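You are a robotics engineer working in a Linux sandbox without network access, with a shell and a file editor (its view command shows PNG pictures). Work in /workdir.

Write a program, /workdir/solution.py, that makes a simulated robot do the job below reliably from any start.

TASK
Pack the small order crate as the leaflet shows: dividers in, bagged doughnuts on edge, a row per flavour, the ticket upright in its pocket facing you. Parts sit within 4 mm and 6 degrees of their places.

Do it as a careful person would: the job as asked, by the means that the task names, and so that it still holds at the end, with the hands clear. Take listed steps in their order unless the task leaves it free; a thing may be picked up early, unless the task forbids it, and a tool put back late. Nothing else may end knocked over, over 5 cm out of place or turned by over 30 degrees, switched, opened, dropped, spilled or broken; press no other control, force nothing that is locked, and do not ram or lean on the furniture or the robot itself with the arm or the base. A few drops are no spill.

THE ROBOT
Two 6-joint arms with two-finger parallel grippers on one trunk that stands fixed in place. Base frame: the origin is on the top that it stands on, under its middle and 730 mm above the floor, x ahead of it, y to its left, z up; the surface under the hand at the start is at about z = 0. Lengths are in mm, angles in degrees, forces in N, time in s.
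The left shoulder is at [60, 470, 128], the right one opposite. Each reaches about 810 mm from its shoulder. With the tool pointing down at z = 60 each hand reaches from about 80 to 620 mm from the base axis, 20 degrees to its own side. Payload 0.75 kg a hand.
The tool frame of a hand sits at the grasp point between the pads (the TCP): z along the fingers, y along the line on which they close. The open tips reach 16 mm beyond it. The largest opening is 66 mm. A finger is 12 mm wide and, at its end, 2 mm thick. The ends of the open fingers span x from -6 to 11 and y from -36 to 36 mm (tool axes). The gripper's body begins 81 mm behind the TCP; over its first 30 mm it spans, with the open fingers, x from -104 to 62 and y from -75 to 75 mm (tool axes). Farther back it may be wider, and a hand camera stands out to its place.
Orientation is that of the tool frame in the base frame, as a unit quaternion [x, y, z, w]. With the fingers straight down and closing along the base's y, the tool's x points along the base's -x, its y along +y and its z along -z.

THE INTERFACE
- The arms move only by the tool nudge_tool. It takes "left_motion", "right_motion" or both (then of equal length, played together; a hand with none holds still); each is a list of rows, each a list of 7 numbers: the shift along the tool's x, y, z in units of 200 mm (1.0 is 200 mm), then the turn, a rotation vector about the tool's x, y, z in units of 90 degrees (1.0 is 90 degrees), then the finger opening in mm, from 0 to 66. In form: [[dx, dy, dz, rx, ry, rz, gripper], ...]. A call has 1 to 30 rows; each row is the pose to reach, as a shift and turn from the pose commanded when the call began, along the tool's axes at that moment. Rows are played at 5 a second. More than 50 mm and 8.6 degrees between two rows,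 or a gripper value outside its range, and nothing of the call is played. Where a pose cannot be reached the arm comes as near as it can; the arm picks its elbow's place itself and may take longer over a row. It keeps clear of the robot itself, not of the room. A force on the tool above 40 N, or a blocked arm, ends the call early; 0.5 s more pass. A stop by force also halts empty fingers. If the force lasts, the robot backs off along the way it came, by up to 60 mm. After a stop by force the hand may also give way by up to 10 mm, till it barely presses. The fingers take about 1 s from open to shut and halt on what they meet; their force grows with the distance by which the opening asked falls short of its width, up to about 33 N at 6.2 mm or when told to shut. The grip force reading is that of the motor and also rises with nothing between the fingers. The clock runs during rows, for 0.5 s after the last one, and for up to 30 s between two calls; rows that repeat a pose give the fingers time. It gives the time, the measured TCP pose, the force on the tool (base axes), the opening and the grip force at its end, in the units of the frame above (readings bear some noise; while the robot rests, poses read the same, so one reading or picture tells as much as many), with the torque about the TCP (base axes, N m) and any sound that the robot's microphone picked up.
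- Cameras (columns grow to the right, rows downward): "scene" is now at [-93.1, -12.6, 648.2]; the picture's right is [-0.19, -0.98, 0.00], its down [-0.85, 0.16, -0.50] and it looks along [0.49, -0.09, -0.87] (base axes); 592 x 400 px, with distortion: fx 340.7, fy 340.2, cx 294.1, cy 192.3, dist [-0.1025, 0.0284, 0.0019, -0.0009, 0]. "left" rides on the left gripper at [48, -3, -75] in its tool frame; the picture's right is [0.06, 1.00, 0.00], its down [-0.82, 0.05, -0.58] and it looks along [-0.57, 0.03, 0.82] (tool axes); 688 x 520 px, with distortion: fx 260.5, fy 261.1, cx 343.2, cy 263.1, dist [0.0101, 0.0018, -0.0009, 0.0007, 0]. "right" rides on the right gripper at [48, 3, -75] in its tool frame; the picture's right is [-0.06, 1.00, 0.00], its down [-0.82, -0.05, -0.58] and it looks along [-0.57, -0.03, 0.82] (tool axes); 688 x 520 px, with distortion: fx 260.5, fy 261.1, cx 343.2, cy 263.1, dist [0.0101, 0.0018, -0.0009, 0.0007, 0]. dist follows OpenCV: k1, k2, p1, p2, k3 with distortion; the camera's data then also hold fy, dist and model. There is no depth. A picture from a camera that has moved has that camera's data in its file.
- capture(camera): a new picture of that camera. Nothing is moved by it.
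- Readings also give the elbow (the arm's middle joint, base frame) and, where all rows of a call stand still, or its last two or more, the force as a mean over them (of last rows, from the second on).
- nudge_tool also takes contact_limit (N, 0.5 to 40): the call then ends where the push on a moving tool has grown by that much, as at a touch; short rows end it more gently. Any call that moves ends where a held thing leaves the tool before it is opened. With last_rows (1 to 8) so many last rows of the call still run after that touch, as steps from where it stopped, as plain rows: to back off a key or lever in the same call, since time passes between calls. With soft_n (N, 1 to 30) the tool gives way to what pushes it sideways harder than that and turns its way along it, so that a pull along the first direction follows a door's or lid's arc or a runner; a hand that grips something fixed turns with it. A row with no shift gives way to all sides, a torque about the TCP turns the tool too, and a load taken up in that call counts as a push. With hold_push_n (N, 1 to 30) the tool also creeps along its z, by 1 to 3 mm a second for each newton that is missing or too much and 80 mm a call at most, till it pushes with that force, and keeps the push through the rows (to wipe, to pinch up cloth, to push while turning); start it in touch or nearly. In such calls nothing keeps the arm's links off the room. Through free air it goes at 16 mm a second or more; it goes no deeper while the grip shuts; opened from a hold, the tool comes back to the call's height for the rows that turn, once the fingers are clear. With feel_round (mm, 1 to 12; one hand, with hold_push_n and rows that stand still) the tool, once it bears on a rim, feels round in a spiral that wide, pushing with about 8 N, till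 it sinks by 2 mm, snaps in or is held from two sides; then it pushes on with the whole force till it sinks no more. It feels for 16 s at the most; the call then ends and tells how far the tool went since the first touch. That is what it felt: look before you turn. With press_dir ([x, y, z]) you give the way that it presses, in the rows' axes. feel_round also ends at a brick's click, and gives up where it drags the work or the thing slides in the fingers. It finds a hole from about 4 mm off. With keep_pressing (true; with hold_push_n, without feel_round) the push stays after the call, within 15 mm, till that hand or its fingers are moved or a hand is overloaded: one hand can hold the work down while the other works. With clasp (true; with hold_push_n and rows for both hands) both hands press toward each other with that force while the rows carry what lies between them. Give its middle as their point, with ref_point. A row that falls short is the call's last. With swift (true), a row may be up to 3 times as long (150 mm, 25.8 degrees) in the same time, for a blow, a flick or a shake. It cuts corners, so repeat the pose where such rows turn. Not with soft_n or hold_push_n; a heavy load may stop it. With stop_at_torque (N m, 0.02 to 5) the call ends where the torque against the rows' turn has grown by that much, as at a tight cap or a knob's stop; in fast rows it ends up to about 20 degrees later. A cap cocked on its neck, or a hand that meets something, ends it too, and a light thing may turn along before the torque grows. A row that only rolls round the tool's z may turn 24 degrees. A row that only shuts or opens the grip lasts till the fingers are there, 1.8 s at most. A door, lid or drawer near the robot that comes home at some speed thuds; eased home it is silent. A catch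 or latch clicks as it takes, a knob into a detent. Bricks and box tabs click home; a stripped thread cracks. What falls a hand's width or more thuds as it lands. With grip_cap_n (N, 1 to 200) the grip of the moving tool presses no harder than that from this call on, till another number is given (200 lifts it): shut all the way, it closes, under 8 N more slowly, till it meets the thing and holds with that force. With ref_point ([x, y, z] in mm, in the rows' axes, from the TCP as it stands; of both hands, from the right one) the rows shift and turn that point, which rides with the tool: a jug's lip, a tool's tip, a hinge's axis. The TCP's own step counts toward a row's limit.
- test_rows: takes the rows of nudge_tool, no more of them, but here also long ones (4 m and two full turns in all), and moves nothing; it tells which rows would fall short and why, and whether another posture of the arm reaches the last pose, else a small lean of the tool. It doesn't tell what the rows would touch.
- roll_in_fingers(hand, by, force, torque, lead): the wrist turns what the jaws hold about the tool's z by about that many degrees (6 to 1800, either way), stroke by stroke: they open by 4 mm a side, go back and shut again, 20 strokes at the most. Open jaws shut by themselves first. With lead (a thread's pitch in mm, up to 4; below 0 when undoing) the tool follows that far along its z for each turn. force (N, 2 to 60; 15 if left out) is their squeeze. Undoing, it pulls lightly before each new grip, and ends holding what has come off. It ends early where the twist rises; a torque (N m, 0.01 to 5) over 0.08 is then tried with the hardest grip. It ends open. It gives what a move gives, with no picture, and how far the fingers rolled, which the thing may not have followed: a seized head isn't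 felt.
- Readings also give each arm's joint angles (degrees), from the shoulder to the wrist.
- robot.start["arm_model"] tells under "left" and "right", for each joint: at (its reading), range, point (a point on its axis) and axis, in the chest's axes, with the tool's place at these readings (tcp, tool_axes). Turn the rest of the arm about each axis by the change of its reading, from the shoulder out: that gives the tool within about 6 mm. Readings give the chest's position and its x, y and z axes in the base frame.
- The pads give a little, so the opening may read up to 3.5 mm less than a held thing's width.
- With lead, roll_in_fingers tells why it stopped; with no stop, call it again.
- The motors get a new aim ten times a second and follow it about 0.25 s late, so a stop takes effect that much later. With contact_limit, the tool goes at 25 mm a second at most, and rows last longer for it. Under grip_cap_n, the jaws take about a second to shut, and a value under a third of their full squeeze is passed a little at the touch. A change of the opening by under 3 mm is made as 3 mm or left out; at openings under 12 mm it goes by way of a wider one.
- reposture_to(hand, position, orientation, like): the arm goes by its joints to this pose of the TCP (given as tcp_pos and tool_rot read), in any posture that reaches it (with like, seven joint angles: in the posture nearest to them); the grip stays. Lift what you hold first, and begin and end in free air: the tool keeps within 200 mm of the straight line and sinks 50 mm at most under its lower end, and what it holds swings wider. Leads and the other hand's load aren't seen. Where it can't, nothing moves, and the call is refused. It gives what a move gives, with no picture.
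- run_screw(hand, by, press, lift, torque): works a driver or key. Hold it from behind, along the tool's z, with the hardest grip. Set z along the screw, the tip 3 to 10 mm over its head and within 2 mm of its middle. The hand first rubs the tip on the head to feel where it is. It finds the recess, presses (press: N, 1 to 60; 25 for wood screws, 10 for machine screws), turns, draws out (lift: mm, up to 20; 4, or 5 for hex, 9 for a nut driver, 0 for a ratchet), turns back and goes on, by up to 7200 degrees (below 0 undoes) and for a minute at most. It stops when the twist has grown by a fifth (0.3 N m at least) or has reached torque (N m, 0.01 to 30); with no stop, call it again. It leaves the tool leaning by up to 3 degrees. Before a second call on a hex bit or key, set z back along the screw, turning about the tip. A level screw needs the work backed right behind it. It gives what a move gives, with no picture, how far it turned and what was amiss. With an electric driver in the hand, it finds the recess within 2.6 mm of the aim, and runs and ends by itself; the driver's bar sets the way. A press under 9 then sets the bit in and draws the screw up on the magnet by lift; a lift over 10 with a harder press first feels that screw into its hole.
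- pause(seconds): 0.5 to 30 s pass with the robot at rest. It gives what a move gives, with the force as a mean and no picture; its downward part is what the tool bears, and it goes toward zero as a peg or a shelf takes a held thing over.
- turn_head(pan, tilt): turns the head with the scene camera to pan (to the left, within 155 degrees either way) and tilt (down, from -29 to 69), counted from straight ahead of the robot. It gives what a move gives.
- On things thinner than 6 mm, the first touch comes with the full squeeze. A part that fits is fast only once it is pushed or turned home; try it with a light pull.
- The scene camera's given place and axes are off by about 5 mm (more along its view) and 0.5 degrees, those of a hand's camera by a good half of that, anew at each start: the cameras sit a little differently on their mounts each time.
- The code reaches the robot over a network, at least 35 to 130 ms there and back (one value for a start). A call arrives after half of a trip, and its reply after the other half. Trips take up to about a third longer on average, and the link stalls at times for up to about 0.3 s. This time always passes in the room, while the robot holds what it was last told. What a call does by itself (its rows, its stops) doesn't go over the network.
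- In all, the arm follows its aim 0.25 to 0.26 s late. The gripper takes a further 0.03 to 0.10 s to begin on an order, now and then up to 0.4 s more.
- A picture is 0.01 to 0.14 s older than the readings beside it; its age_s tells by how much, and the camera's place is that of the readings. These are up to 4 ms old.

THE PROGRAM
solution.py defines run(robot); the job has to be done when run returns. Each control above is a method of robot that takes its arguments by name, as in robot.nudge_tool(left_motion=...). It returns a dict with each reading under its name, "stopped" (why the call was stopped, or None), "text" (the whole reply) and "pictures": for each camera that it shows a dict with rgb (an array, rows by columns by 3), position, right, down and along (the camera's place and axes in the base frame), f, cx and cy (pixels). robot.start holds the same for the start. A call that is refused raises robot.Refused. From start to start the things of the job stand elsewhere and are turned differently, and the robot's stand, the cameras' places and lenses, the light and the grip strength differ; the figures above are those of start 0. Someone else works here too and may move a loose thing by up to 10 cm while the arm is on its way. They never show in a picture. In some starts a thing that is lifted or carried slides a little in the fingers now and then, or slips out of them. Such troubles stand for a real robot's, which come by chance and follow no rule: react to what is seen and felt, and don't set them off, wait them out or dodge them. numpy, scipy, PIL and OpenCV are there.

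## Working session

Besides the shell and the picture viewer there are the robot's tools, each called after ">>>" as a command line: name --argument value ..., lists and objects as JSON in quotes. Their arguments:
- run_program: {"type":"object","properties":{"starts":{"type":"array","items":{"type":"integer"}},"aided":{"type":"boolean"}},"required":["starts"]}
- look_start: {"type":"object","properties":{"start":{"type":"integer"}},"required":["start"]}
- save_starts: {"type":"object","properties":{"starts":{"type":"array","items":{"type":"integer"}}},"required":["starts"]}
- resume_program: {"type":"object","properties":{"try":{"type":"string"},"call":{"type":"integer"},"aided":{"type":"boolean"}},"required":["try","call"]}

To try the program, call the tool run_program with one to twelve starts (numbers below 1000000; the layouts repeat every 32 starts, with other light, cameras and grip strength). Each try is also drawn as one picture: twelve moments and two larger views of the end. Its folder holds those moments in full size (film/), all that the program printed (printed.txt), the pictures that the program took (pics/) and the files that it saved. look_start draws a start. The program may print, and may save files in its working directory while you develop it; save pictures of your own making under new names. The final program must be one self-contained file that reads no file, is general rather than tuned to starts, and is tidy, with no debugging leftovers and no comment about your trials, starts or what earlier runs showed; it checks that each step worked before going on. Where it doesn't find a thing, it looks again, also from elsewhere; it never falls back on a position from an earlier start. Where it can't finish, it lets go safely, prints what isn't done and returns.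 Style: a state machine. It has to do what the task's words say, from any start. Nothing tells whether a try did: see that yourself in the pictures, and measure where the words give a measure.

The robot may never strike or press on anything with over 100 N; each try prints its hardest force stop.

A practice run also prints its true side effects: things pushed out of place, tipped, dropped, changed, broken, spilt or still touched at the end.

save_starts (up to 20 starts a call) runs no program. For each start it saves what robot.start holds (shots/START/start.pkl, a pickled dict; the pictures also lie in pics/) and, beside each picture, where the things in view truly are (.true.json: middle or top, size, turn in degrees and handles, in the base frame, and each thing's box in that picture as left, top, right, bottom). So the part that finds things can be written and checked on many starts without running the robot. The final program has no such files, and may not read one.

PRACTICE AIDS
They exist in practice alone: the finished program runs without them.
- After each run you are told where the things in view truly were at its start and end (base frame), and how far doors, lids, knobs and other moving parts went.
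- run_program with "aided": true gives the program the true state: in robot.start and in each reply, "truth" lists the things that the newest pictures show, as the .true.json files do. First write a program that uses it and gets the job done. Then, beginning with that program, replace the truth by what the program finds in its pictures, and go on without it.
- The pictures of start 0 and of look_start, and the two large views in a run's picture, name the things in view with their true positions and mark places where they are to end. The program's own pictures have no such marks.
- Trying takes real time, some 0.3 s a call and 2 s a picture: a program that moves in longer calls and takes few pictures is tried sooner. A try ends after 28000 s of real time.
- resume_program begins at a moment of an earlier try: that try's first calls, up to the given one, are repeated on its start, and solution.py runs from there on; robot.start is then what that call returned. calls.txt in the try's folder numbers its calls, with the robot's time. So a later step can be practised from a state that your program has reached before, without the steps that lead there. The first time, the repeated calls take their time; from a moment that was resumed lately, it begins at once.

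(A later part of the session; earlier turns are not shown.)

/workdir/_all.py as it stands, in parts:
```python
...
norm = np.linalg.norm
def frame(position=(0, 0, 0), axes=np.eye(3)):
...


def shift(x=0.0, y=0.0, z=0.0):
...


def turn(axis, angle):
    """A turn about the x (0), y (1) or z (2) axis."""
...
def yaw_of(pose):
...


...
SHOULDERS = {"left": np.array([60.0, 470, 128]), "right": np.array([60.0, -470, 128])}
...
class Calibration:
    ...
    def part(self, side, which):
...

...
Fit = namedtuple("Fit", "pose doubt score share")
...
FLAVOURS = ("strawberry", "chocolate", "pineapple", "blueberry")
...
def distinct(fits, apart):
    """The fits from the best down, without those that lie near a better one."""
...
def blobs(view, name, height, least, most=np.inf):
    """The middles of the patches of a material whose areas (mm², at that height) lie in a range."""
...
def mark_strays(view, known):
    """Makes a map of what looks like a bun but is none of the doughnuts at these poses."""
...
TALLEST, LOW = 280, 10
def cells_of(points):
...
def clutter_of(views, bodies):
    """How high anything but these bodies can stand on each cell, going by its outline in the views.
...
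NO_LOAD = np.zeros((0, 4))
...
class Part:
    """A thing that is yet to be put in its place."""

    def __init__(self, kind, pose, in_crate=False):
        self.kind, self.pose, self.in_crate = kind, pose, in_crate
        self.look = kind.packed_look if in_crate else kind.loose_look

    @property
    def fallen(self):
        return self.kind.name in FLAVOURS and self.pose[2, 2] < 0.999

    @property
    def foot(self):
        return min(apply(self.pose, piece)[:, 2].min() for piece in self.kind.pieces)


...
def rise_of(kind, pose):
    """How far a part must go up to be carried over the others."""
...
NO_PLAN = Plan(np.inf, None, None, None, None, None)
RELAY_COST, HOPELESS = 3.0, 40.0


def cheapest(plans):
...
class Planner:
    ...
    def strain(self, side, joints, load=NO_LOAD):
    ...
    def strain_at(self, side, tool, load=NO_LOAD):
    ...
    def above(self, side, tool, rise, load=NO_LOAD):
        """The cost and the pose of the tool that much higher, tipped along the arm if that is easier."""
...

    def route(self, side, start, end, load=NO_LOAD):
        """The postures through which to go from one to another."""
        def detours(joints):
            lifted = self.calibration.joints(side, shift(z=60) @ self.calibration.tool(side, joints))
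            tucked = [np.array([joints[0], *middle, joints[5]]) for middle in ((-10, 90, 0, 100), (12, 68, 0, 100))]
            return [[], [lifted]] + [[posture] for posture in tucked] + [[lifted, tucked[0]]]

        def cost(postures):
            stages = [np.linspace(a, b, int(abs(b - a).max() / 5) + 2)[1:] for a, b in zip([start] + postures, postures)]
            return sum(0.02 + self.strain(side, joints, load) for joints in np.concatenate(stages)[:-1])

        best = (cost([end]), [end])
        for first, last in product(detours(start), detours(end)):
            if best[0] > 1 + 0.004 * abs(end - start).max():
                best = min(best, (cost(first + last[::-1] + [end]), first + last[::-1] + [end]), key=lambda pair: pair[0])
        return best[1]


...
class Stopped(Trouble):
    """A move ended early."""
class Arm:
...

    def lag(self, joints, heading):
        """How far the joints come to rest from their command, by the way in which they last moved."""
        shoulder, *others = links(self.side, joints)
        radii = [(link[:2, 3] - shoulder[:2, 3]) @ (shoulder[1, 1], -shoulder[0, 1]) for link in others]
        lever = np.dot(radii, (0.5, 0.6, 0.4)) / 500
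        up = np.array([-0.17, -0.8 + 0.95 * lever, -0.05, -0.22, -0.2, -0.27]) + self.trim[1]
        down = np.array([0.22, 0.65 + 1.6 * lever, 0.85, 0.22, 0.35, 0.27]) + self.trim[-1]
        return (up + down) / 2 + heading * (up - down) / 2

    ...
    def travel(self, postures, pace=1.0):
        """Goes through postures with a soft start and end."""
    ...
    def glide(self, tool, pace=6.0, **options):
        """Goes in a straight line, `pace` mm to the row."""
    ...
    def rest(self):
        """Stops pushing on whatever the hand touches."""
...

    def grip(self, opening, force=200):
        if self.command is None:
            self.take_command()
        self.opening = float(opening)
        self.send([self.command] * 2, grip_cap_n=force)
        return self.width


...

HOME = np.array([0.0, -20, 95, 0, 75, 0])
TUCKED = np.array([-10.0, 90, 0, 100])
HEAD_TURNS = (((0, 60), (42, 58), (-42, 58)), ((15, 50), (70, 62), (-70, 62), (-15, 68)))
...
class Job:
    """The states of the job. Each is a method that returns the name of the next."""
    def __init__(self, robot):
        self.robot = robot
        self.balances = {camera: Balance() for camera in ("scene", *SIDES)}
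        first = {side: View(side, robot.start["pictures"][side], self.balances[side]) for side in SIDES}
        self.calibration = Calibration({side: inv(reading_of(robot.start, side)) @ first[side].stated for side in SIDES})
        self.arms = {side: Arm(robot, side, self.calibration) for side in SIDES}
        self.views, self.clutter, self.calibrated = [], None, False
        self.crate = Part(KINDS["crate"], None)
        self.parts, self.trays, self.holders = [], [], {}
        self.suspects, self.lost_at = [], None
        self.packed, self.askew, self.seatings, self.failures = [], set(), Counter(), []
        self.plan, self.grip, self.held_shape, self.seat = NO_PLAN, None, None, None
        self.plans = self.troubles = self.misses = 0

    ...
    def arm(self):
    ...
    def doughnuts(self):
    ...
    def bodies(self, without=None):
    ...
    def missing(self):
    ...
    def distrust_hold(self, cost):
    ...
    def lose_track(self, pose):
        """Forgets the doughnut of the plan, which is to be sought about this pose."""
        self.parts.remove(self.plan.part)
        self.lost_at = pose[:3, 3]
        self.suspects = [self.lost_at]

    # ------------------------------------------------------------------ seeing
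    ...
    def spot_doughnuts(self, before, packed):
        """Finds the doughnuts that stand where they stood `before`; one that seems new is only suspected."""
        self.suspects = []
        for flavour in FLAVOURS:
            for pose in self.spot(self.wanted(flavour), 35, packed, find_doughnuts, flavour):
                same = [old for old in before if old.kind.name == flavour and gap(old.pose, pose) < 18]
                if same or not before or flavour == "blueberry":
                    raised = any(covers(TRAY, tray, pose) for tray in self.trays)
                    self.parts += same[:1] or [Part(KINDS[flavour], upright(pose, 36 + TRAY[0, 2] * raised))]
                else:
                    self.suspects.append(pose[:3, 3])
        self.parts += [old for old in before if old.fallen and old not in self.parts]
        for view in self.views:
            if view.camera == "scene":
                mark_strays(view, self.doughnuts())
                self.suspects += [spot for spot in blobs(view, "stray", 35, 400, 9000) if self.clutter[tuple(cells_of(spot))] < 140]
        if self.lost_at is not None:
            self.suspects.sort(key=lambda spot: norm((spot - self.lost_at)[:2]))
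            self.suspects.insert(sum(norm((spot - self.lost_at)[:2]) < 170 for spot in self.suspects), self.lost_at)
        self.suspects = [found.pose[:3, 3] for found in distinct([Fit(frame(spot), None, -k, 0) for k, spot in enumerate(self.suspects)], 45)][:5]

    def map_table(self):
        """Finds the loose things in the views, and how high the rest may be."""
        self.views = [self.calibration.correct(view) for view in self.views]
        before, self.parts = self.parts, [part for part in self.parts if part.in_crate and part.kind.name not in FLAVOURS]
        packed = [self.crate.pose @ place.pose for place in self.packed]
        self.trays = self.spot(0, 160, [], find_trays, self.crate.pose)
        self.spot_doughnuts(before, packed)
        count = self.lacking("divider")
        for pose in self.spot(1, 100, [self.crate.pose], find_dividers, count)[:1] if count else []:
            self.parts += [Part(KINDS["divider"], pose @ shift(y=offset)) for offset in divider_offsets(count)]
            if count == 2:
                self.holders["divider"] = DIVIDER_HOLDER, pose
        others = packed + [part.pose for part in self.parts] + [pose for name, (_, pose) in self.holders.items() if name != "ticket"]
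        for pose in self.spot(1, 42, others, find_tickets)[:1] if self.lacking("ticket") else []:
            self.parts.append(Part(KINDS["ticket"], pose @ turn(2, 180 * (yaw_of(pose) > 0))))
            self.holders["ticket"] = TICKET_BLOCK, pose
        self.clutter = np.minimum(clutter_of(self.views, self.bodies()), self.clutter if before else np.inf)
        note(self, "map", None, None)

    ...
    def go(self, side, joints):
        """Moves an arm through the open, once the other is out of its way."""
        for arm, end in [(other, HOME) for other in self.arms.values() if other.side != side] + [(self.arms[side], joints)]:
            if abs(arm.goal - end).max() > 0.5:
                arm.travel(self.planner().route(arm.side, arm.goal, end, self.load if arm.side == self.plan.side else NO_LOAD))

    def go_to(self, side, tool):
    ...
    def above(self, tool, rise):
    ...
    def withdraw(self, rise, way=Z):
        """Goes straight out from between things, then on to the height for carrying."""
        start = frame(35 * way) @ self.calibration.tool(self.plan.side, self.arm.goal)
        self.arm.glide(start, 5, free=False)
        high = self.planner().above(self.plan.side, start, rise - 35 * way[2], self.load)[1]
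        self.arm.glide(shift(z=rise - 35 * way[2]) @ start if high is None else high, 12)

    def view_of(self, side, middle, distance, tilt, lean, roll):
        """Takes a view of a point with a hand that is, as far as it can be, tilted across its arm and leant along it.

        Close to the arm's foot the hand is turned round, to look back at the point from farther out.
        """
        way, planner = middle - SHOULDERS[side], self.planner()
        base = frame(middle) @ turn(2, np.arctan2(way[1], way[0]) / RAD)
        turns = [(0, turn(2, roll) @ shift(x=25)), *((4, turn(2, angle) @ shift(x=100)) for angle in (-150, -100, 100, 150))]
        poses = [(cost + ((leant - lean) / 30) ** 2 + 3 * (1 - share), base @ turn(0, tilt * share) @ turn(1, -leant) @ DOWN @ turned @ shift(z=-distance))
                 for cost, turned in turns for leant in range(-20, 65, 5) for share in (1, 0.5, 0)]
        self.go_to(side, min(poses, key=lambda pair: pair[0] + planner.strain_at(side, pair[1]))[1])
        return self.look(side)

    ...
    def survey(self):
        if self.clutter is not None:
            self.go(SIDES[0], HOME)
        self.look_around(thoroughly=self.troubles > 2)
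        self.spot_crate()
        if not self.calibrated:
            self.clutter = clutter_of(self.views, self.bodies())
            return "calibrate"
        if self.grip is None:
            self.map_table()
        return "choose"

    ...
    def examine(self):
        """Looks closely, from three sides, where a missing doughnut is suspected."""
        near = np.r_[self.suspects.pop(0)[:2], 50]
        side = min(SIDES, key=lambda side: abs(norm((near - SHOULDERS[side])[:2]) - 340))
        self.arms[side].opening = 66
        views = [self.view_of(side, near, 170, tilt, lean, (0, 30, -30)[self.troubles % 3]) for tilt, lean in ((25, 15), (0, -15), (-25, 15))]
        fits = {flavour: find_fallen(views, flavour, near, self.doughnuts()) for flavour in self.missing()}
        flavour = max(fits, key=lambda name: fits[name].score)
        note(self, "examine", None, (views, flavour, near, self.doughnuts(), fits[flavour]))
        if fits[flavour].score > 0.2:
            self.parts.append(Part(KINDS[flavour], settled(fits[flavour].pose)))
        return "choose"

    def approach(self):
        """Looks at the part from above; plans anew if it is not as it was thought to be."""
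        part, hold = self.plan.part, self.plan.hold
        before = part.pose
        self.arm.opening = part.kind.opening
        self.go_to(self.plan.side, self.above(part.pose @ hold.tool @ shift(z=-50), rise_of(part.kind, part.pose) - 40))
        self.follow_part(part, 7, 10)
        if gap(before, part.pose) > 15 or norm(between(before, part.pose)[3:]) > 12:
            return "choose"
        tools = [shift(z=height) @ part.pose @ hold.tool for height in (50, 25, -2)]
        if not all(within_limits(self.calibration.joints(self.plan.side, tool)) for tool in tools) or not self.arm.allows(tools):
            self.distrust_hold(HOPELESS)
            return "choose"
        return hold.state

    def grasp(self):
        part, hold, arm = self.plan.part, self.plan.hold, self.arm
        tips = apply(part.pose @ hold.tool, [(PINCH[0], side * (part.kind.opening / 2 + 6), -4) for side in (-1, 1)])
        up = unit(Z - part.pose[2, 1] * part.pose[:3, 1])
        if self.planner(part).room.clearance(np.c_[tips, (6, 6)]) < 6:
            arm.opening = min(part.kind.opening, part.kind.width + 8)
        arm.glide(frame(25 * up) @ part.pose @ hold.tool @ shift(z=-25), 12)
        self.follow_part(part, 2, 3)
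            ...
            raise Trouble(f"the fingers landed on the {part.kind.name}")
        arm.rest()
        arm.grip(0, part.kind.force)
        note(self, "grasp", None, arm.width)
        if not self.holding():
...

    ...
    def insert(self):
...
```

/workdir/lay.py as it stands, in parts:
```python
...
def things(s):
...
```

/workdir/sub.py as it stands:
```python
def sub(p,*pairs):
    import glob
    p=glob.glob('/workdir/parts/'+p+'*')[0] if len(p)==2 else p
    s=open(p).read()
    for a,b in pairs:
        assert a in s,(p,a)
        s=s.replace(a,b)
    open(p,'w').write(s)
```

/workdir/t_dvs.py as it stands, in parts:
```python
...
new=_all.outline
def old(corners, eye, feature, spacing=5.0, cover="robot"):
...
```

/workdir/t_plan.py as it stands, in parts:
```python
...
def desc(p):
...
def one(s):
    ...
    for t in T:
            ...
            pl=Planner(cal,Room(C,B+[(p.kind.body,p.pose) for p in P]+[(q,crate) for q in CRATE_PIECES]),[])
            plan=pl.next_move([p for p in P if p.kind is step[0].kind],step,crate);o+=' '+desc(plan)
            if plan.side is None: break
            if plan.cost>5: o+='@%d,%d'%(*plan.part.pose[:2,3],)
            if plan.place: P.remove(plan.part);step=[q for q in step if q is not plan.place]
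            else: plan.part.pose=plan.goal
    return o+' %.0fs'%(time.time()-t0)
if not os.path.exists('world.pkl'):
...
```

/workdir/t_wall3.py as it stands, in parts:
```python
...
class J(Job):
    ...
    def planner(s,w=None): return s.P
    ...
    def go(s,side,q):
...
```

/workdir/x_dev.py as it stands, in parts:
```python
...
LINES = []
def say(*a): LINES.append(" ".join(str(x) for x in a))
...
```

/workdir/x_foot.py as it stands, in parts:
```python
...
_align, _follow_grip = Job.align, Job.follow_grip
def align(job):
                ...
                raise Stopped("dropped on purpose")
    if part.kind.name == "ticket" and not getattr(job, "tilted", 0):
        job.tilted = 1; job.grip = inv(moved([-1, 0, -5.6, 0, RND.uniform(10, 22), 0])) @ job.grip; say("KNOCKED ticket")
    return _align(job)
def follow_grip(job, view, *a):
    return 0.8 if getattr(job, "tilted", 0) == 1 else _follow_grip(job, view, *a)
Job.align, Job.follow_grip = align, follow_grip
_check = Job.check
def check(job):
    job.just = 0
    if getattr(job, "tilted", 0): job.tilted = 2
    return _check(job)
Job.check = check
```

```bash
cd /workdir && export OMP_NUM_THREADS=1 OPENBLAS_NUM_THREADS=1 && python - <<'EOF'
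from sub import sub
sub('p6',
("""    def route(self, side, start, end, load=NO_LOAD):
        \"\"\"The postures through which to go from one to another.\"\"\"
""","""    def strains(self, side, postures, load=NO_LOAD):
        \"\"\"The strains on the way through these postures.\"\"\"
        stages = [np.linspace(a, b, int(abs(b - a).max() / 5) + 2)[1:] for a, b in zip(postures, postures[1:])]
        return np.array([self.strain(side, joints, load) for joints in np.concatenate(stages)])

    def cut_off(self, side, joints):
        \"\"\"Whether the arm would meet something on its way to a posture.\"\"\"
        strains = self.strains(side, [HOME, *self.route(side, HOME, joints)])
        return strains.max() > strains[-1] + 5

    def easiest(self, side, choices):
        \"\"\"Of pairs of a cost and a pose of the tool, the posture that is cheapest and has a clear way to it.\"\"\"
        best = (np.inf, HOME)
        for cost, tool in sorted(choices, key=lambda pair: pair[0]):
            joints = self.calibration.joints(side, tool)
            if cost < best[0] and cost + self.strain(side, joints) < best[0]:
                best = min(best, (cost + self.strains(side, [HOME, joints]).max(), joints), key=lambda pair: pair[0])
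        return best[1]

    def route(self, side, start, end, load=NO_LOAD):
        \"\"\"The postures through which to go from one to another.\"\"\"
"""),
("""            return [[], [lifted]] + [[posture] for posture in tucked] + [[lifted, tucked[0]]]
""","""            return [[], [lifted], [tucked[0]], [tucked[1]], [lifted, tucked[0]], [np.r_[0, joints[1:]]], [HOME]]
"""),
("""            stages = [np.linspace(a, b, int(abs(b - a).max() / 5) + 2)[1:] for a, b in zip([start] + postures, postures)]
            return sum(0.02 + self.strain(side, joints, load) for joints in np.concatenate(stages)[:-1])
""","""            return (0.02 + self.strains(side, [start, *postures], load)[:-1]).sum()
"""),
("""RELAY_COST, HOPELESS = 3.0, 40.0
""","""RELAY_COST, HOPELESS = 3.0, 40.0
HOME = np.array([0.0, -20, 95, 0, 75, 0])
"""))
sub('p7',
("""    def lag(self""","""    @property
    def posture(self):
        \"\"\"The joint angles from which the next move starts.\"\"\"
        return self.joints if self.command is None else self.goal

    def lag(self"""),
("""    def grip(self, opening""","""    def pause(self, seconds):
        self.reply = self.robot.pause(seconds=seconds)

    def grip(self, opening"""))
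sub('p8',
("""HOME = np.array([0.0, -20, 95, 0, 75, 0])
""",""),
("""            if abs(arm.goal - end).max() > 0.5:
                arm.travel(self.planner().route(arm.side, arm.goal, end,""","""            if abs(arm.posture - end).max() > 0.5:
                arm.travel(self.planner().route(arm.side, arm.posture, end,"""),
("""self.calibration.tool(self.plan.side, self.arm.goal)""","""self.calibration.tool(self.plan.side, self.arm.posture)"""),
("""        way, planner = middle - SHOULDERS[side], self.planner()
""","""        way = middle - SHOULDERS[side]
"""),
("""        self.go_to(side, min(poses, key=lambda pair: pair[0] + planner.strain_at(side, pair[1]))[1])
""","""        self.go(side, self.planner().easiest(side, poses))
"""),
("""        self.go_to(self.plan.side, self.above(part.pose @ hold.tool @ shift(z=-50), rise_of(part.kind, part.pose) - 40))
""","""        high = self.calibration.joints(self.plan.side, self.above(part.pose @ hold.tool @ shift(z=-50), rise_of(part.kind, part.pose) - 40))
        if self.planner().cut_off(self.plan.side, high):
            self.distrust_hold(HOPELESS)
            return "choose"
        self.go(self.plan.side, high)
"""),
("""        self.suspects, self.lost_at = [], None
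""","""        self.suspects, self.cleared, self.lost_at = [], [], None
"""),
("""        self.suspects = [self.lost_at]
""","""        self.suspects, self.cleared = [self.lost_at], []
"""),
("""        self.suspects = []
        for flavour in FLAVOURS:
""","""        new = []
        for flavour in FLAVOURS:
"""),
("""                    self.suspects.append(pose[:3, 3])
        self.parts += [old for old in before if old.fallen and old not in self.parts]
        for view in self.views:
            if view.camera == "scene":
                mark_strays(view, self.doughnuts())
                self.suspects += [spot for spot in blobs(view, "stray", 35, 400, 9000) if self.clutter[tuple(cells_of(spot))] < 140]
        if self.lost_at is not None:
            self.suspects.sort(key=lambda spot: norm((spot - self.lost_at)[:2]))
            self.suspects.insert(sum(norm((spot - self.lost_at)[:2]) < 170 for spot in self.suspects), self.lost_at)
        self.suspects = [found.pose[:3, 3] for found in distinct([Fit(frame(spot), None, -k, 0) for k, spot in enumerate(self.suspects)], 45)][:5]
""","""                    new.append((flavour, pose[:3, 3]))
        self.parts += [old for old in before if old.fallen and old not in self.parts]
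        self.suspect([(200 * (flavour not in self.missing()), spot) for flavour, spot in new])

    def suspect(self, leads):
        \"\"\"Picks the spots to examine, from pairs of a doubt (mm) and a spot, and from whatever looks like a bun.\"\"\"
        for view in self.views:
            mark_strays(view, self.doughnuts())
            leads += [(200 if view.camera == "scene" else 400, spot) for spot in blobs(view, "stray", 35, 400, 9000)
                      if self.clutter[tuple(cells_of(spot))] < 140]
        if self.lost_at is not None:
            leads = [(doubt + norm((spot - self.lost_at)[:2]), spot) for doubt, spot in [*leads, (370, self.lost_at)]]
        ranks = [Fit(frame(spot), None, -doubt - 600 * sum(norm((spot - other)[:2]) < 45 for other in self.cleared), 0) for doubt, spot in leads]
        self.suspects = [rank.pose[:3, 3] for rank in distinct(ranks, 45)[:5]]
"""),
("""        self.clutter = np.minimum(clutter_of(self.views, self.bodies()), self.clutter if before else np.inf)
""","""        clutter = clutter_of(self.views, self.bodies())
        self.clutter = np.where(self.clutter > TALLEST, self.clutter, np.minimum(clutter, self.clutter)) if before else clutter
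"""),
("""        near = np.r_[self.suspects.pop(0)[:2], 50]
""","""        near = np.r_[self.suspects.pop(0)[:2], 50]
        self.cleared.append(near)
"""),
("""            arm.rest()
            dropped = self.grip""","""            arm.rest()
            arm.pause(6)    # a light grip is slow to shut on nothing
            dropped = self.grip"""))
s=open('x_foot.py').read()
s=s[:s.index('    if part.kind.name == "ticket"')]+'''    return _align(job)
Job.align = align
_check = Job.check
def check(job):
    job.just = 0
    return _check(job)
Job.check = check
_off = off_seat
def off_seat(kind, miss, slack):
    if kind.name == "ticket" and slack > 3.2 and not any("RESEAT" in l for l in LINES):
        say("RESEAT"); return True
    return _off(kind, miss, slack)
'''
open('x_foot.py','w').write(s)
EOF
python build.py && python t_wall3.py && cat dev.py | head -20
```

```text
-645 0
    [-30. -62. 137.  -0.  90.   0.] via 0 min y on way -595 end -584 strain 0.0
    [-30. -34. 122.   0.  97.  -0.] via 0 min y on way -630 end -630 strain 0.0
    [ 31. -35. 131. -21. 101.  58.] via 0 min y on way -630 end -629 strain 0.0
-645 30
    [-18. -61. 136.  -3.  90.  42.] via 0 min y on way -595 end -595 strain 0.0
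    [-25. -40. 125.  -0.  94.  35.] via 0 min y on way -631 end -631 strain 0.0
    [ 32. -33. 131. -21.  99.  89.] via 0 min y on way -631 end -625 strain 0.0
-645 -30
    [-43. -61. 136.   3.  90. -42.] via 0 min y on way -611 end -597 strain 0.0
    [-35. -40. 125.   0.  94. -35.] via 0 min y on way -632 end -632 strain 0.0
    [ 28. -37. 131. -22. 101.  24.] via 0 min y on way -632 end -626 strain 0.0
-665 0
    [-30. -62. 137.  -0.  90.   0.] via 0 min y on way -595 end -584 strain 0.0
    [-30. -28. 118.  -0.  99.  -0.] via 0 min y on way -642 end -642 strain 0.0
    [ 31. -35. 131. -21. 101.  58.] via 0 min y on way -642 end -629 strain 0.0
-665 30
    [-78. -55. 136.  20.  97. -14.] via 1 min y on way -646 end -646 strain 0.0
    [-27. -27. 118.   1.  99.  33.] via 1 min y on way -654 end -654 strain 0.0
    [ 40. -36. 134. -23. 100.  97.] via 0 min y on way -654 end -651 strain 0.0
-665 -30
    [-43. -61. 136.   3.  90. -42.] via 0 min y on way -611 end -597 strain 0.0
    [-33. -27. 118.  -1.  99. -33.] via 0 min y on way -655 end -655 strain 0.0
    [ 28. -37. 131. -22. 101.  24.] via 0 min y on way -655 end -626 strain 0.0
import build,json,glob,pickle,time,os
open('/workdir/_all.py','w').write(build.source())
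from _all import *
from zoom import crop,grid
np.set_printoptions(precision=2,suppress=True,linewidth=200)
def pic(f):
    d=json.load(open(f.replace('.png','.json')));d['rgb']=cv2.imread(f)[...,::-1].copy();return d
def canvas(v,sc=1):
    return cv2.resize(np.clip(v.rgb[...,::-1]*1.3,0,255).astype(np.uint8),None,fx=sc,fy=sc,interpolation=cv2.INTER_CUBIC if sc>1 else cv2.INTER_AREA)
def dots(im,v,shape,M,sc=1,col=(0,0,255),r=1):
    for e in shape(inv(M)[:3,3]):
        P=apply(M,e.points);uv=v.pixels(P);ok=(P[:,2]>15)&(v.sample(e.cover,uv,1)<.5)
        for u in (uv[ok]+.5)*sc-.5: cv2.circle(im,tuple(np.round(u*16).astype(int)),int(r*12),col,-1,cv2.LINE_AA,4)
    return im
```

```bash
cd /workdir && export OMP_NUM_THREADS=1 OPENBLAS_NUM_THREADS=1 && sed -n 30,60p t_plan.py && python - <<'EOF'
s=open('t_plan.py').read()
s=s.replace("o+=' '+desc(plan)","""o+=' '+desc(plan)
            if plan.side:
                hi=pl.above(plan.side,plan.part.pose@plan.hold.tool@shift(z=-50),rise_of(plan.part.kind,plan.part.pose)-40)[1]
                if hi is not None:
                    q=cal.joints(plan.side,hi);st=pl.strains(plan.side,[HOME,*pl.route(plan.side,HOME,q)]);ex=st.max()-st[-1]
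                    if ex>0.5: o+='[EX%.1f]'%ex""")
open('t_plan2.py','w').write(s)
EOF
time python t_plan2.py 2>&1 | cut -c1-200
```

```text
            plan=pl.next_move([p for p in P if p.kind is step[0].kind],step,crate);o+=' '+desc(plan)
            if plan.side is None: break
            if plan.cost>5: o+='@%d,%d'%(*plan.part.pose[:2,3],)
            if plan.place: P.remove(plan.part);step=[q for q in step if q is not plan.place]
            else: plan.part.pose=plan.goal
    return o+' %.0fs'%(time.time()-t0)
if not os.path.exists('world.pkl'):
    with Pool(2) as p: W=p.map(world,range(32))
    pickle.dump([(C,[({8:0}.get(0,[k for k in('TRAY','TICKET_BLOCK','DIVIDER_HOLDER') if np.array_equal(globals()[k],b)][0]),p) for b,p in B],T) for C,B,T in W],open('world.pkl','wb'))
W=[(C,[(globals()[k],p) for k,p in B],T) for C,B,T in pickle.load(open('world.pkl','rb'))]
if __name__=='__main__':
    with Pool(2) as p: print('\n'.join(p.map(one,list(map(int,sys.argv[1:])) or range(32))))
 0* | r0 r0 | l0 l0 r0 | l10 l-12 r20 | r0 l30 r30 | l25 1s
 1* | r0 r0 | l0 r10 l-12 | l0 l0 r0 | r0 l20 r-24 | l10 1s
 2 | r0 r0 | l0 l0 l10 | r0 l-12 l20 | r0 r0 l30 | l35 1s
 3* | r0 r0 | r0 l10 l20 | r20 l30 r30(4) | r0 r0 r0 | l45 2s
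 4* | r0 r0 | r0 r0 l10 | r0 r0 r0 | r0 r0 l0> r20 | l40 3s
 5* | r0 r0 | l0 l0 r-24 | r0 l0 l10 | r0 r0 l30 | l15 1s
 6 | r0 r0 | l0 r0 l10 | r0 r10 l-12 | r0 r10 l0> r0 | l40 2s
 7 | r0 r0 | l0 l0 r20 | r0 l20 l30 | r0 r0 l0> r0 | l35 2s
 8 | r0 r0 | l0 r0 r10 | r0 l10 r-12 | r0 r0 l30 | l25 2s
 9* | r0 r0 | l0 r0 l0 | r10 r0 r0t> r0 | r0 r-24 l0> r-12 | l30 3s
10* | r0 r0 | l0 l0 r10 | l0 l0 r30 | r0[EX0.6] l20 r10t> r0 | l10 2s
11 | r0 r0 | l0 r0 l10 | r0 l10 l20 | r0 r0 l30 | l30 1s
12 | r0 r0 | l0 l0 r10 | l0 r20 l30 | r0 r10 l20 | l15 1s
13 | r0 r0 | l0 r0 l-12 | r0 r0 l-24(10)@467,111 | r0 r0 l0> r10 | l40 3s
14* | r0 r0 | l0 l0 r10 | l0 l0 r30 | r0 r10 l20 | l10 1s
15 | r0 r0 | r0 l10 r10 | r0 l-12 l20 | r10 r10 l30 | l35 1s
16 | r0 r0 | l0 l0 r10 | l10 l10 r20 | r0 r-12 l30 | l25 1s
17* | r0 r0 | l0 l0 l0 | l0 r0 l30(5) | r0 l20 r30t> r0 | l15 2s
18* | r0 r0 | r0 r0 r-12 | r0 r0 l0> r10 | r0 r-12 r30 | r40 2s
19 | r0 r0 | l0 r0 l10 | r0 r0 l-12 | r0 r10 l30 | l35 1s
20* | r0 r0 | l0 l0 r0 | r0 l10 l10 | r0 r20 l30 | l20(14)@174,348 1s
21* | r0 r0 | l0 l0 r-24 | l0 r0 l30 | r0 r0 l20 | l10 1s
22 | r0 r0 | l0 r0 l10 | r0 r0 l20 | r0 r0 l0> r0 | l30 2s
23* | r0 r0 | r0 r0 r-24(5)@504,-53 | r0 r0 r20 | r0 r0 r20t> r0 | r45 3s
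24* | r0 r0 | l0 l0 r-12 | l0 l0 r0 | r0 l20 r0 | l10 1s
25 | r0 r0 | l0 l0 r0 | r0 l10 l-12 | r0 r0 l30 | l30 1s
26 | r0 r0 | l0 r0 l10 | l20 l20 r20 | r0 r30 l0> r0 | l35(7)@211,354 2s
27* | r0 r0 | l0 l0 r0 | l10 l-12 r-12 | r0 r0 r30 | l20 1s
28 | r0 r0 | r0 r0 r-12 | r0 l0> r20 l0> r20 | r0 r0 r0t>(9)@102,-335 r0 | r30 4s
29 | r0 r0 | l0 r0 l-12t> l10 | r0 r0 l-12 | r0 r0 l30 | l35 2s
30 | r0 r0 | r0 l10 l10 | r0 l30 l30 | r0 r0 r30(3) | l40 1s
31* | r0 r0 | l0 l0 r0 | r0 l10 l-12 | r0 r0 r0 | l25 1s
real	0m31.714s
user	0m52.269s
sys	0m0.365s
```

```bash
cd /workdir && cat x_knock.py && cat > x_wall.py <<'EOF'
# ---- fault injection: the doughnut nearest to the right wall is let go just after it was lifted; the ticket is seated twice
RND = np.random.default_rng(int(time.time()))
_align = Job.align
def align(job):
    part, arm = job.plan.part, job.arm
    n = sum("DROPPED" in l for l in LINES)
    if part.kind.name in FLAVOURS and n < 2 and arm.side == "right" and part.pose[1, 3] < -440 and not getattr(job, "just", 0):
        pl = job.planner()
        for _ in range(300):
            pose = frame(part.pose[:3, 3] * (1, 1, 0) + (0, 0, 65)) @ turn(2, yaw_of(part.pose) + RND.uniform(-40, 40)) @ turn(0, RND.choice((-35, 35)))
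            tool = pose @ job.grip
            if pl.strain_at(arm.side, tool, job.load) < 1 and pl.strain_at(arm.side, shift(z=60) @ tool, job.load) < 1:
                job.go_to(arm.side, shift(z=60) @ tool); arm.glide(tool, 8); arm.grip(66); arm.glide(shift(z=60) @ tool, 10); arm.grip(0)
                say("DROPPED at", pose[:3, 3]); job.just = 1
                raise Stopped("dropped on purpose")
    return _align(job)
Job.align = align
_check = Job.check
def check(job):
    job.just = 0
    return _check(job)
Job.check = check
_off = off_seat
def off_seat(kind, miss, slack):
    if kind.name == "ticket" and slack > 3.2 and not any("RESEAT" in l for l in LINES):
        say("RESEAT"); return True
    return _off(kind, miss, slack)
EOF
export OMP_NUM_THREADS=1 OPENBLAS_NUM_THREADS=1; python build.py x_dev.py x_wall.py; python - <<'EOF'
from lay import things
for s in range(32):
    print(s,[tuple(int(v) for v in t['centre'][:2]) for t in things(s) if 'doughnut' in t['name'] and 'blue' not in t['name'] and t['centre'][1]<-440],end='; ')
EOF
```

```text
# ---- fault injection: a doughnut is knocked flat before it is fetched
RND = np.random.default_rng(int(time.time()))
_approach = Job.approach
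def approach(job):
    part, hold, arm = job.plan.part, job.plan.hold, job.arm
    n = sum("KNOCKED" in l for l in LINES)
    if part.kind.name in FLAVOURS and not part.fallen and n < 4 and not getattr(job, "just", 0) and not covers(job.crate.kind.body, job.crate.pose, part.pose):
        pl = job.planner(part); far = RND.uniform(15, 45)
        def tool(s, y, z=8): return part.pose @ shift(0, s * y, z) @ hold.tool
        ways = [s for s in (-1, 1) if pl.room.clearance(np.array([[*apply(part.pose, (0, s * (far + 25), 20)), 33], [*apply(part.pose, (0, -s * 30, 30)), 6]])) > 0
                and all(pl.strain_at(arm.side, tool(s, y, z)) < 6 for y, z in ((-32, 8), (far, 8), (far, 70)))]
        ontray = [s for s in ways if pl.room.clearance(np.array([[*apply(part.pose, (0, s * 45, 0))[:2], 20, 25]])) < -12]
        if ways and RND.random() < (1 if ontray else 0.3):
            s = RND.choice(ontray or ways); arm.opening = 3
            job.go_to(arm.side, job.above(tool(s, -32), 70)); arm.glide(tool(s, -32), 8); arm.glide(tool(s, -8, 12), 4, free=False); arm.glide(tool(s, far, 20), 5, free=False); job.withdraw(70)
            say("KNOCKED", part.pose[:3, 3]); job.just = 1
    return _approach(job)
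Job.approach = approach
_check = Job.check
def check(job):
    job.just = 0
    return _check(job)
Job.check = check
0 [(310, -578)]; 1 []; 2 []; 3 [(328, -459)]; 4 []; 5 []; 6 [(221, -559)]; 7 [(288, -576)]; 8 []; 9 [(373, -631)]; 10 [(383, -529)]; 11 []; 12 []; 13 [(455, -565)]; 14 [(219, -514)]; 15 []; 16 [(222, -465)]; 17 []; 18 [(381, -661), (328, -459)]; 19 [(317, -565)]; 20 [(361, -571)]; 21 []; 22 [(252, -501)]; 23 [(365, -479), (315, -567), (199, -515)]; 24 []; 25 []; 26 [(411, -572)]; 27 []; 28 [(352, -480), (163, -593), (227, -762)]; 29 []; 30 []; 31 []; 
```

>>> run_program --starts '[22,7,6,20]' --aided true

```text
start 22: the program ran to its end; ended at 1119 s after 504 calls; force stops 0; side effects: none; picture: runs/047_start22/film.png
truly, at the start (base frame, mm): small order crate middle [354.0, -58.0, 37.0], turned -85.0 degrees; sealed strawberry doughnut middle [144.0, 107.0, 36.0], turned 106.0 degrees; sealed strawberry doughnut middle [198.0, 263.0, 36.0], turned 17.0 degrees; sealed strawberry doughnut middle [300.0, -264.0, 40.0], turned -93.0 degrees; sealed chocolate doughnut middle [154.0, -61.0, 36.0], turned 33.0 degrees; sealed chocolate doughnut middle [462.0, 172.0, 36.0], turned 92.0 degrees; sealed chocolate doughnut middle [252.0, -501.0, 36.0], turned 153.0 degrees; sealed pineapple doughnut middle [258.0, 399.0, 36.0], turned -104.0 degrees; sealed pineapple doughnut middle [467.0, -261.0, 36.0], turned -96.0 degrees; sealed pineapple doughnut middle [296.0, -347.0, 40.0], turned -93.0 degrees; crate divider middle [403.0, -437.0, 46.0], turned -86.0 degrees; crate divider middle [405.0, -477.0, 46.0], turned -86.0 degrees; order ticket middle [405.0, 347.0, 39.0], turned -114.0 degrees; sealed blueberry doughnut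 middle [328.0, 135.0, 40.0], turned -90.0 degrees; sealed blueberry doughnut middle [353.0, -350.0, 40.0], turned -93.0 degrees; ribbed steel tray middle [328.0, 177.0, 8.0], turned -90.0 degrees
truly, at the end (base frame, mm): small order crate middle [353.0, -58.0, 37.0], turned -85.0 degrees; sealed strawberry doughnut middle [399.0, 30.0, 40.0], turned 95.0 degrees; sealed strawberry doughnut middle [343.0, 25.0, 40.0], turned -85.0 degrees; sealed strawberry doughnut middle [286.0, 20.0, 40.0], turned 95.0 degrees; sealed chocolate doughnut middle [350.0, -59.0, 40.0], turned -85.0 degrees; sealed chocolate doughnut middle [292.0, -62.0, 40.0], turned 95.0 degrees; sealed chocolate doughnut middle [407.0, -54.0, 40.0], turned 95.0 degrees; sealed pineapple doughnut middle [299.0, -145.0, 40.0], turned 95.0 degrees; sealed pineapple doughnut middle [357.0, -140.0, 40.0], turned 95.0 degrees; sealed pineapple doughnut middle [414.0, -135.0, 40.0], turned 94.0 degrees; crate divider middle [354.0, -99.0, 42.0], turned -85.0 degrees; crate divider middle [347.0, -16.0, 42.0], turned -85.0 degrees; order ticket middle [448.0, -50.0, 79.0], turned -85.0 degrees; sealed blueberry doughnut middle [353.0, -350.0, 40.0], turned -93.0 degrees; divider holder middle [404.0, -457.0, 13.0], turned -86.0 degrees; plunger knob middle [316.0, 500.0, 15.0], turned -90.0 degrees
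[93] TROUBLE grasp: the right arm was stopped (stopped: stopped in row 7 (right hand): the held thing left the to
[249] TROUBLE align: dropped on purpose
[306] TROUBLE grasp: the left arm was stopped (stopped: stopped in row 7 (left hand): the held thing left the tool
The crate is packed.
1.6/0 1.3/0 1.0/0 1.2/0 1.0/0 1.6/0 1.1/0 1.2/0 1.5/0 1.2/0 1.3/1 0.4/0
cpu 214

start 7: the program ran to its end; ended at 1693 s after 740 calls; force stops 0; side effects: none; picture: runs/047_start7/film.png
truly, at the start (base frame, mm): small order crate middle [348.0, -79.0, 37.0], turned -87.0 degrees; sealed strawberry doughnut middle [151.0, 63.0, 36.0], turned -122.0 degrees; sealed strawberry doughnut middle [128.0, 243.0, 36.0], turned -99.0 degrees; sealed strawberry doughnut middle [288.0, -576.0, 36.0], turned -27.0 degrees; sealed chocolate doughnut middle [271.0, 219.0, 40.0], turned -90.0 degrees; sealed chocolate doughnut middle [386.0, 337.0, 36.0], turned 157.0 degrees; sealed chocolate doughnut middle [175.0, -90.0, 36.0], turned 143.0 degrees; sealed pineapple doughnut middle [518.0, 202.0, 36.0], turned 77.0 degrees; sealed pineapple doughnut middle [177.0, -193.0, 36.0], turned 33.0 degrees; sealed pineapple doughnut middle [240.0, -372.0, 36.0], turned -98.0 degrees; crate divider middle [307.0, -457.0, 46.0], turned -86.0 degrees; crate divider middle [309.0, -497.0, 46.0], turned -86.0 degrees; order ticket middle [280.0, 348.0, 39.0], turned -94.0 degrees; piston middle [448.0, 500.0, 62.0], turned -90.0 degrees; return spring middle [378.0, 500.0, 15.0], turned -90.0 degrees; pump barrel middle [448.0, 580.0, 38.0], turned -90.0 degrees
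truly, at the end (base frame, mm): small order crate middle [348.0, -76.0, 37.0], turned -86.0 degrees; sealed strawberry doughnut middle [339.0, 7.0, 40.0], turned -86.0 degrees; sealed strawberry doughnut middle [282.0, 4.0, 40.0], turned -86.0 degrees; sealed strawberry doughnut middle [397.0, 11.0, 40.0], turned -86.0 degrees; sealed chocolate doughnut middle [344.0, -73.0, 40.0], turned -85.0 degrees; sealed chocolate doughnut middle [287.0, -79.0, 40.0], turned 94.0 degrees; sealed chocolate doughnut middle [402.0, -71.0, 40.0], turned -86.0 degrees; sealed pineapple doughnut middle [350.0, -159.0, 40.0], turned 94.0 degrees; sealed pineapple doughnut middle [407.0, -155.0, 40.0], turned -87.0 degrees; sealed pineapple doughnut middle [293.0, -162.0, 40.0], turned 93.0 degrees; crate divider middle [347.0, -117.0, 42.0], turned -87.0 degrees; crate divider middle [342.0, -34.0, 42.0], turned -86.0 degrees; order ticket middle [442.0, -70.0, 79.0], turned -86.0 degrees; sealed blueberry doughnut middle [416.0, -361.0, 40.0], turned -89.0 degrees; divider holder middle [308.0, -477.0, 13.0], turned -86.0 degrees; ribbed steel tray middle [358.0, -321.0, 8.0], turned -89.0 degrees
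[122] TROUBLE align: the left arm was stopped (stopped: stopped in row 9 (left hand): the held thing left the tool
[219] TROUBLE align: dropped on purpose
[559] TROUBLE grasp: the right arm was stopped (stopped: stopped in row 5 (right hand): the held thing left the to
The crate is packed.
1.2/0 1.0/1 1.6/0 0.9/0 1.7/0 1.5/0 3.4/1 1.6/0 1.3/1 0.8/0 0.7/1 1.1/0
cpu 250

start 6: the program ran to its end; ended at 1246 s after 571 calls; force stops 0; side effects: none; picture: runs/047_start6/film.png
truly, at the start (base frame, mm): small order crate middle [349.0, -67.0, 37.0], turned -91.0 degrees; sealed strawberry doughnut middle [163.0, -80.0, 36.0], turned -99.0 degrees; sealed strawberry doughnut middle [493.0, 292.0, 36.0], turned -174.0 degrees; sealed strawberry doughnut middle [355.0, -274.0, 40.0], turned -92.0 degrees; sealed chocolate doughnut middle [164.0, 285.0, 36.0], turned -159.0 degrees; sealed chocolate doughnut middle [85.0, 95.0, 36.0], turned 105.0 degrees; sealed chocolate doughnut middle [187.0, -193.0, 36.0], turned 5.0 degrees; sealed pineapple doughnut middle [459.0, 186.0, 36.0], turned -175.0 degrees; sealed pineapple doughnut middle [82.0, -274.0, 36.0], turned -146.0 degrees; sealed pineapple doughnut middle [221.0, -559.0, 36.0], turned -18.0 degrees; crate divider middle [323.0, -447.0, 46.0], turned -88.0 degrees; crate divider middle [324.0, -487.0, 46.0], turned -88.0 degrees; order ticket middle [395.0, 353.0, 39.0], turned -115.0 degrees; sealed blueberry doughnut middle [328.0, 135.0, 40.0], turned -90.0 degrees; sealed blueberry doughnut middle [409.0, -360.0, 40.0], turned -92.0 degrees; ribbed steel tray middle [328.0, 177.0, 8.0], turned -90.0 degrees
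truly, at the end (base frame, mm): small order crate middle [350.0, -63.0, 37.0], turned -90.0 degrees; sealed strawberry doughnut middle [403.0, 17.0, 40.0], turned -90.0 degrees; sealed strawberry doughnut middle [349.0, 19.0, 40.0], turned 89.0 degrees; sealed strawberry doughnut middle [291.0, 22.0, 40.0], turned 90.0 degrees; sealed chocolate doughnut middle [291.0, -62.0, 40.0], turned -91.0 degrees; sealed chocolate doughnut middle [349.0, -65.0, 40.0], turned 89.0 degrees; sealed chocolate doughnut middle [404.0, -62.0, 40.0], turned -90.0 degrees; sealed pineapple doughnut middle [290.0, -146.0, 40.0], turned 87.0 degrees; sealed pineapple doughnut middle [346.0, -145.0, 40.0], turned 90.0 degrees; sealed pineapple doughnut middle [403.0, -146.0, 40.0], turned 89.0 degrees; crate divider middle [347.0, -22.0, 42.0], turned -90.0 degrees; crate divider middle [347.0, -105.0, 42.0], turned 90.0 degrees; order ticket middle [445.0, -63.0, 79.0], turned -90.0 degrees; sealed blueberry doughnut middle [409.0, -360.0, 40.0], turned -92.0 degrees; divider holder middle [323.0, -467.0, 13.0], turned -88.0 degrees; ticket holder middle [396.0, 352.0, 12.0], turned -115.0 degrees
[273] TROUBLE align: dropped on purpose
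[414] TROUBLE align: dropped on purpose
The crate is packed.
1.0/0 1.0/0 2.6/0 2.8/1 3.1/0 1.9/1 3.3/1 1.3/0 0.9/3 1.3/0 0.9/1 0.1/0
cpu 190

start 20: the program ran to its end; ended at 2975 s after 1063 calls; force stops 0; side effects: none; picture: runs/047_start20/film.png
truly, at the start (base frame, mm): small order crate middle [252.0, -96.0, 37.0], turned -5.0 degrees; sealed strawberry doughnut middle [146.0, 150.0, 36.0], turned 124.0 degrees; sealed strawberry doughnut middle [458.0, 308.0, 36.0], turned -124.0 degrees; sealed strawberry doughnut middle [454.0, -360.0, 36.0], turned -101.0 degrees; sealed chocolate doughnut middle [254.0, 399.0, 36.0], turned 122.0 degrees; sealed chocolate doughnut middle [371.0, 122.0, 40.0], turned -87.0 degrees; sealed chocolate doughnut middle [361.0, -571.0, 36.0], turned 90.0 degrees; sealed pineapple doughnut middle [461.0, 124.0, 36.0], turned -39.0 degrees; sealed pineapple doughnut middle [447.0, -258.0, 36.0], turned 73.0 degrees; sealed pineapple doughnut middle [139.0, -287.0, 36.0], turned 170.0 degrees; crate divider middle [367.0, -447.0, 46.0], turned -90.0 degrees; crate divider middle [367.0, -487.0, 46.0], turned -90.0 degrees; order ticket middle [174.0, 348.0, 39.0], turned -75.0 degrees; piston middle [448.0, 500.0, 62.0], turned -90.0 degrees; sealed blueberry doughnut middle [385.0, -359.0, 40.0], turned -90.0 degrees; return spring middle [378.0, 500.0, 15.0], turned -90.0 degrees
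truly, at the end (base frame, mm): small order crate middle [318.0, 151.0, 37.0], turned -160.0 degrees; sealed strawberry doughnut middle [372.0, 243.0, 42.0], turned 22.0 degrees; sealed strawberry doughnut middle [393.0, 189.0, 35.0], turned -70.0 degrees; sealed strawberry doughnut middle [454.0, -360.0, 36.0], turned -101.0 degrees; sealed chocolate doughnut middle [254.0, 399.0, 36.0], turned 122.0 degrees; sealed chocolate doughnut middle [495.0, 246.0, 40.0], turned -151.0 degrees; sealed chocolate doughnut middle [361.0, -571.0, 36.0], turned 90.0 degrees; sealed pineapple doughnut middle [493.0, 79.0, 36.0], turned -53.0 degrees; sealed pineapple doughnut middle [447.0, -258.0, 36.0], turned 73.0 degrees; sealed pineapple doughnut middle [139.0, -287.0, 36.0], turned 170.0 degrees; crate divider middle [356.0, 169.0, 42.0], turned 20.0 degrees; crate divider middle [278.0, 139.0, 42.0], turned 20.0 degrees; order ticket middle [174.0, 348.0, 39.0], turned -75.0 degrees; ticket holder middle [174.0, 348.0, 12.0], turned -75.0 degrees; sealed blueberry doughnut middle [385.0, -359.0, 40.0], turned -90.0 degrees; divider holder middle [367.0, -467.0, 13.0], turned -89.0 degrees
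[32] TROUBLE grasp: the crate is not where it was
[136] TROUBLE align: the left arm was stopped (stopped: stopped in row 25 (left hand): the held thing left the too
[185] TROUBLE approach: the strawberry is not where it was
[212] TROUBLE grasp: the strawberry is not where it was
[305] TROUBLE scoop: the strawberry is not where it was
[420] TROUBLE align: the crate is not where it was
[480] TROUBLE approach: the strawberry is not where it was
[529] TROUBLE approach: the strawberry is not where it was
[594] TROUBLE approach: the strawberry is not where it was
[674] TROUBLE set_down: the strawberry has left the fingers
[734] TROUBLE approach: the strawberry is not where it was
[803] TROUBLE set_down: the strawberry has left the fingers
[865] TROUBLE scoop: the strawberry is not where it was
[933] TROUBLE grasp: the fingers missed the strawberry
[994] TROUBLE approach: the strawberry is not where it was
[1063] TROUBLE set_down: the strawberry has left the fingers
^^^^^^^^^^^^^^^^
SystemError: dev limit

0.9/0 1.3/0 8.0/28 7.9/90 63.7/90 196.0/78 200.4/9 215.2/9 291.6/73 258.5/73 234.8/73 338.8/85
cpu 850
```

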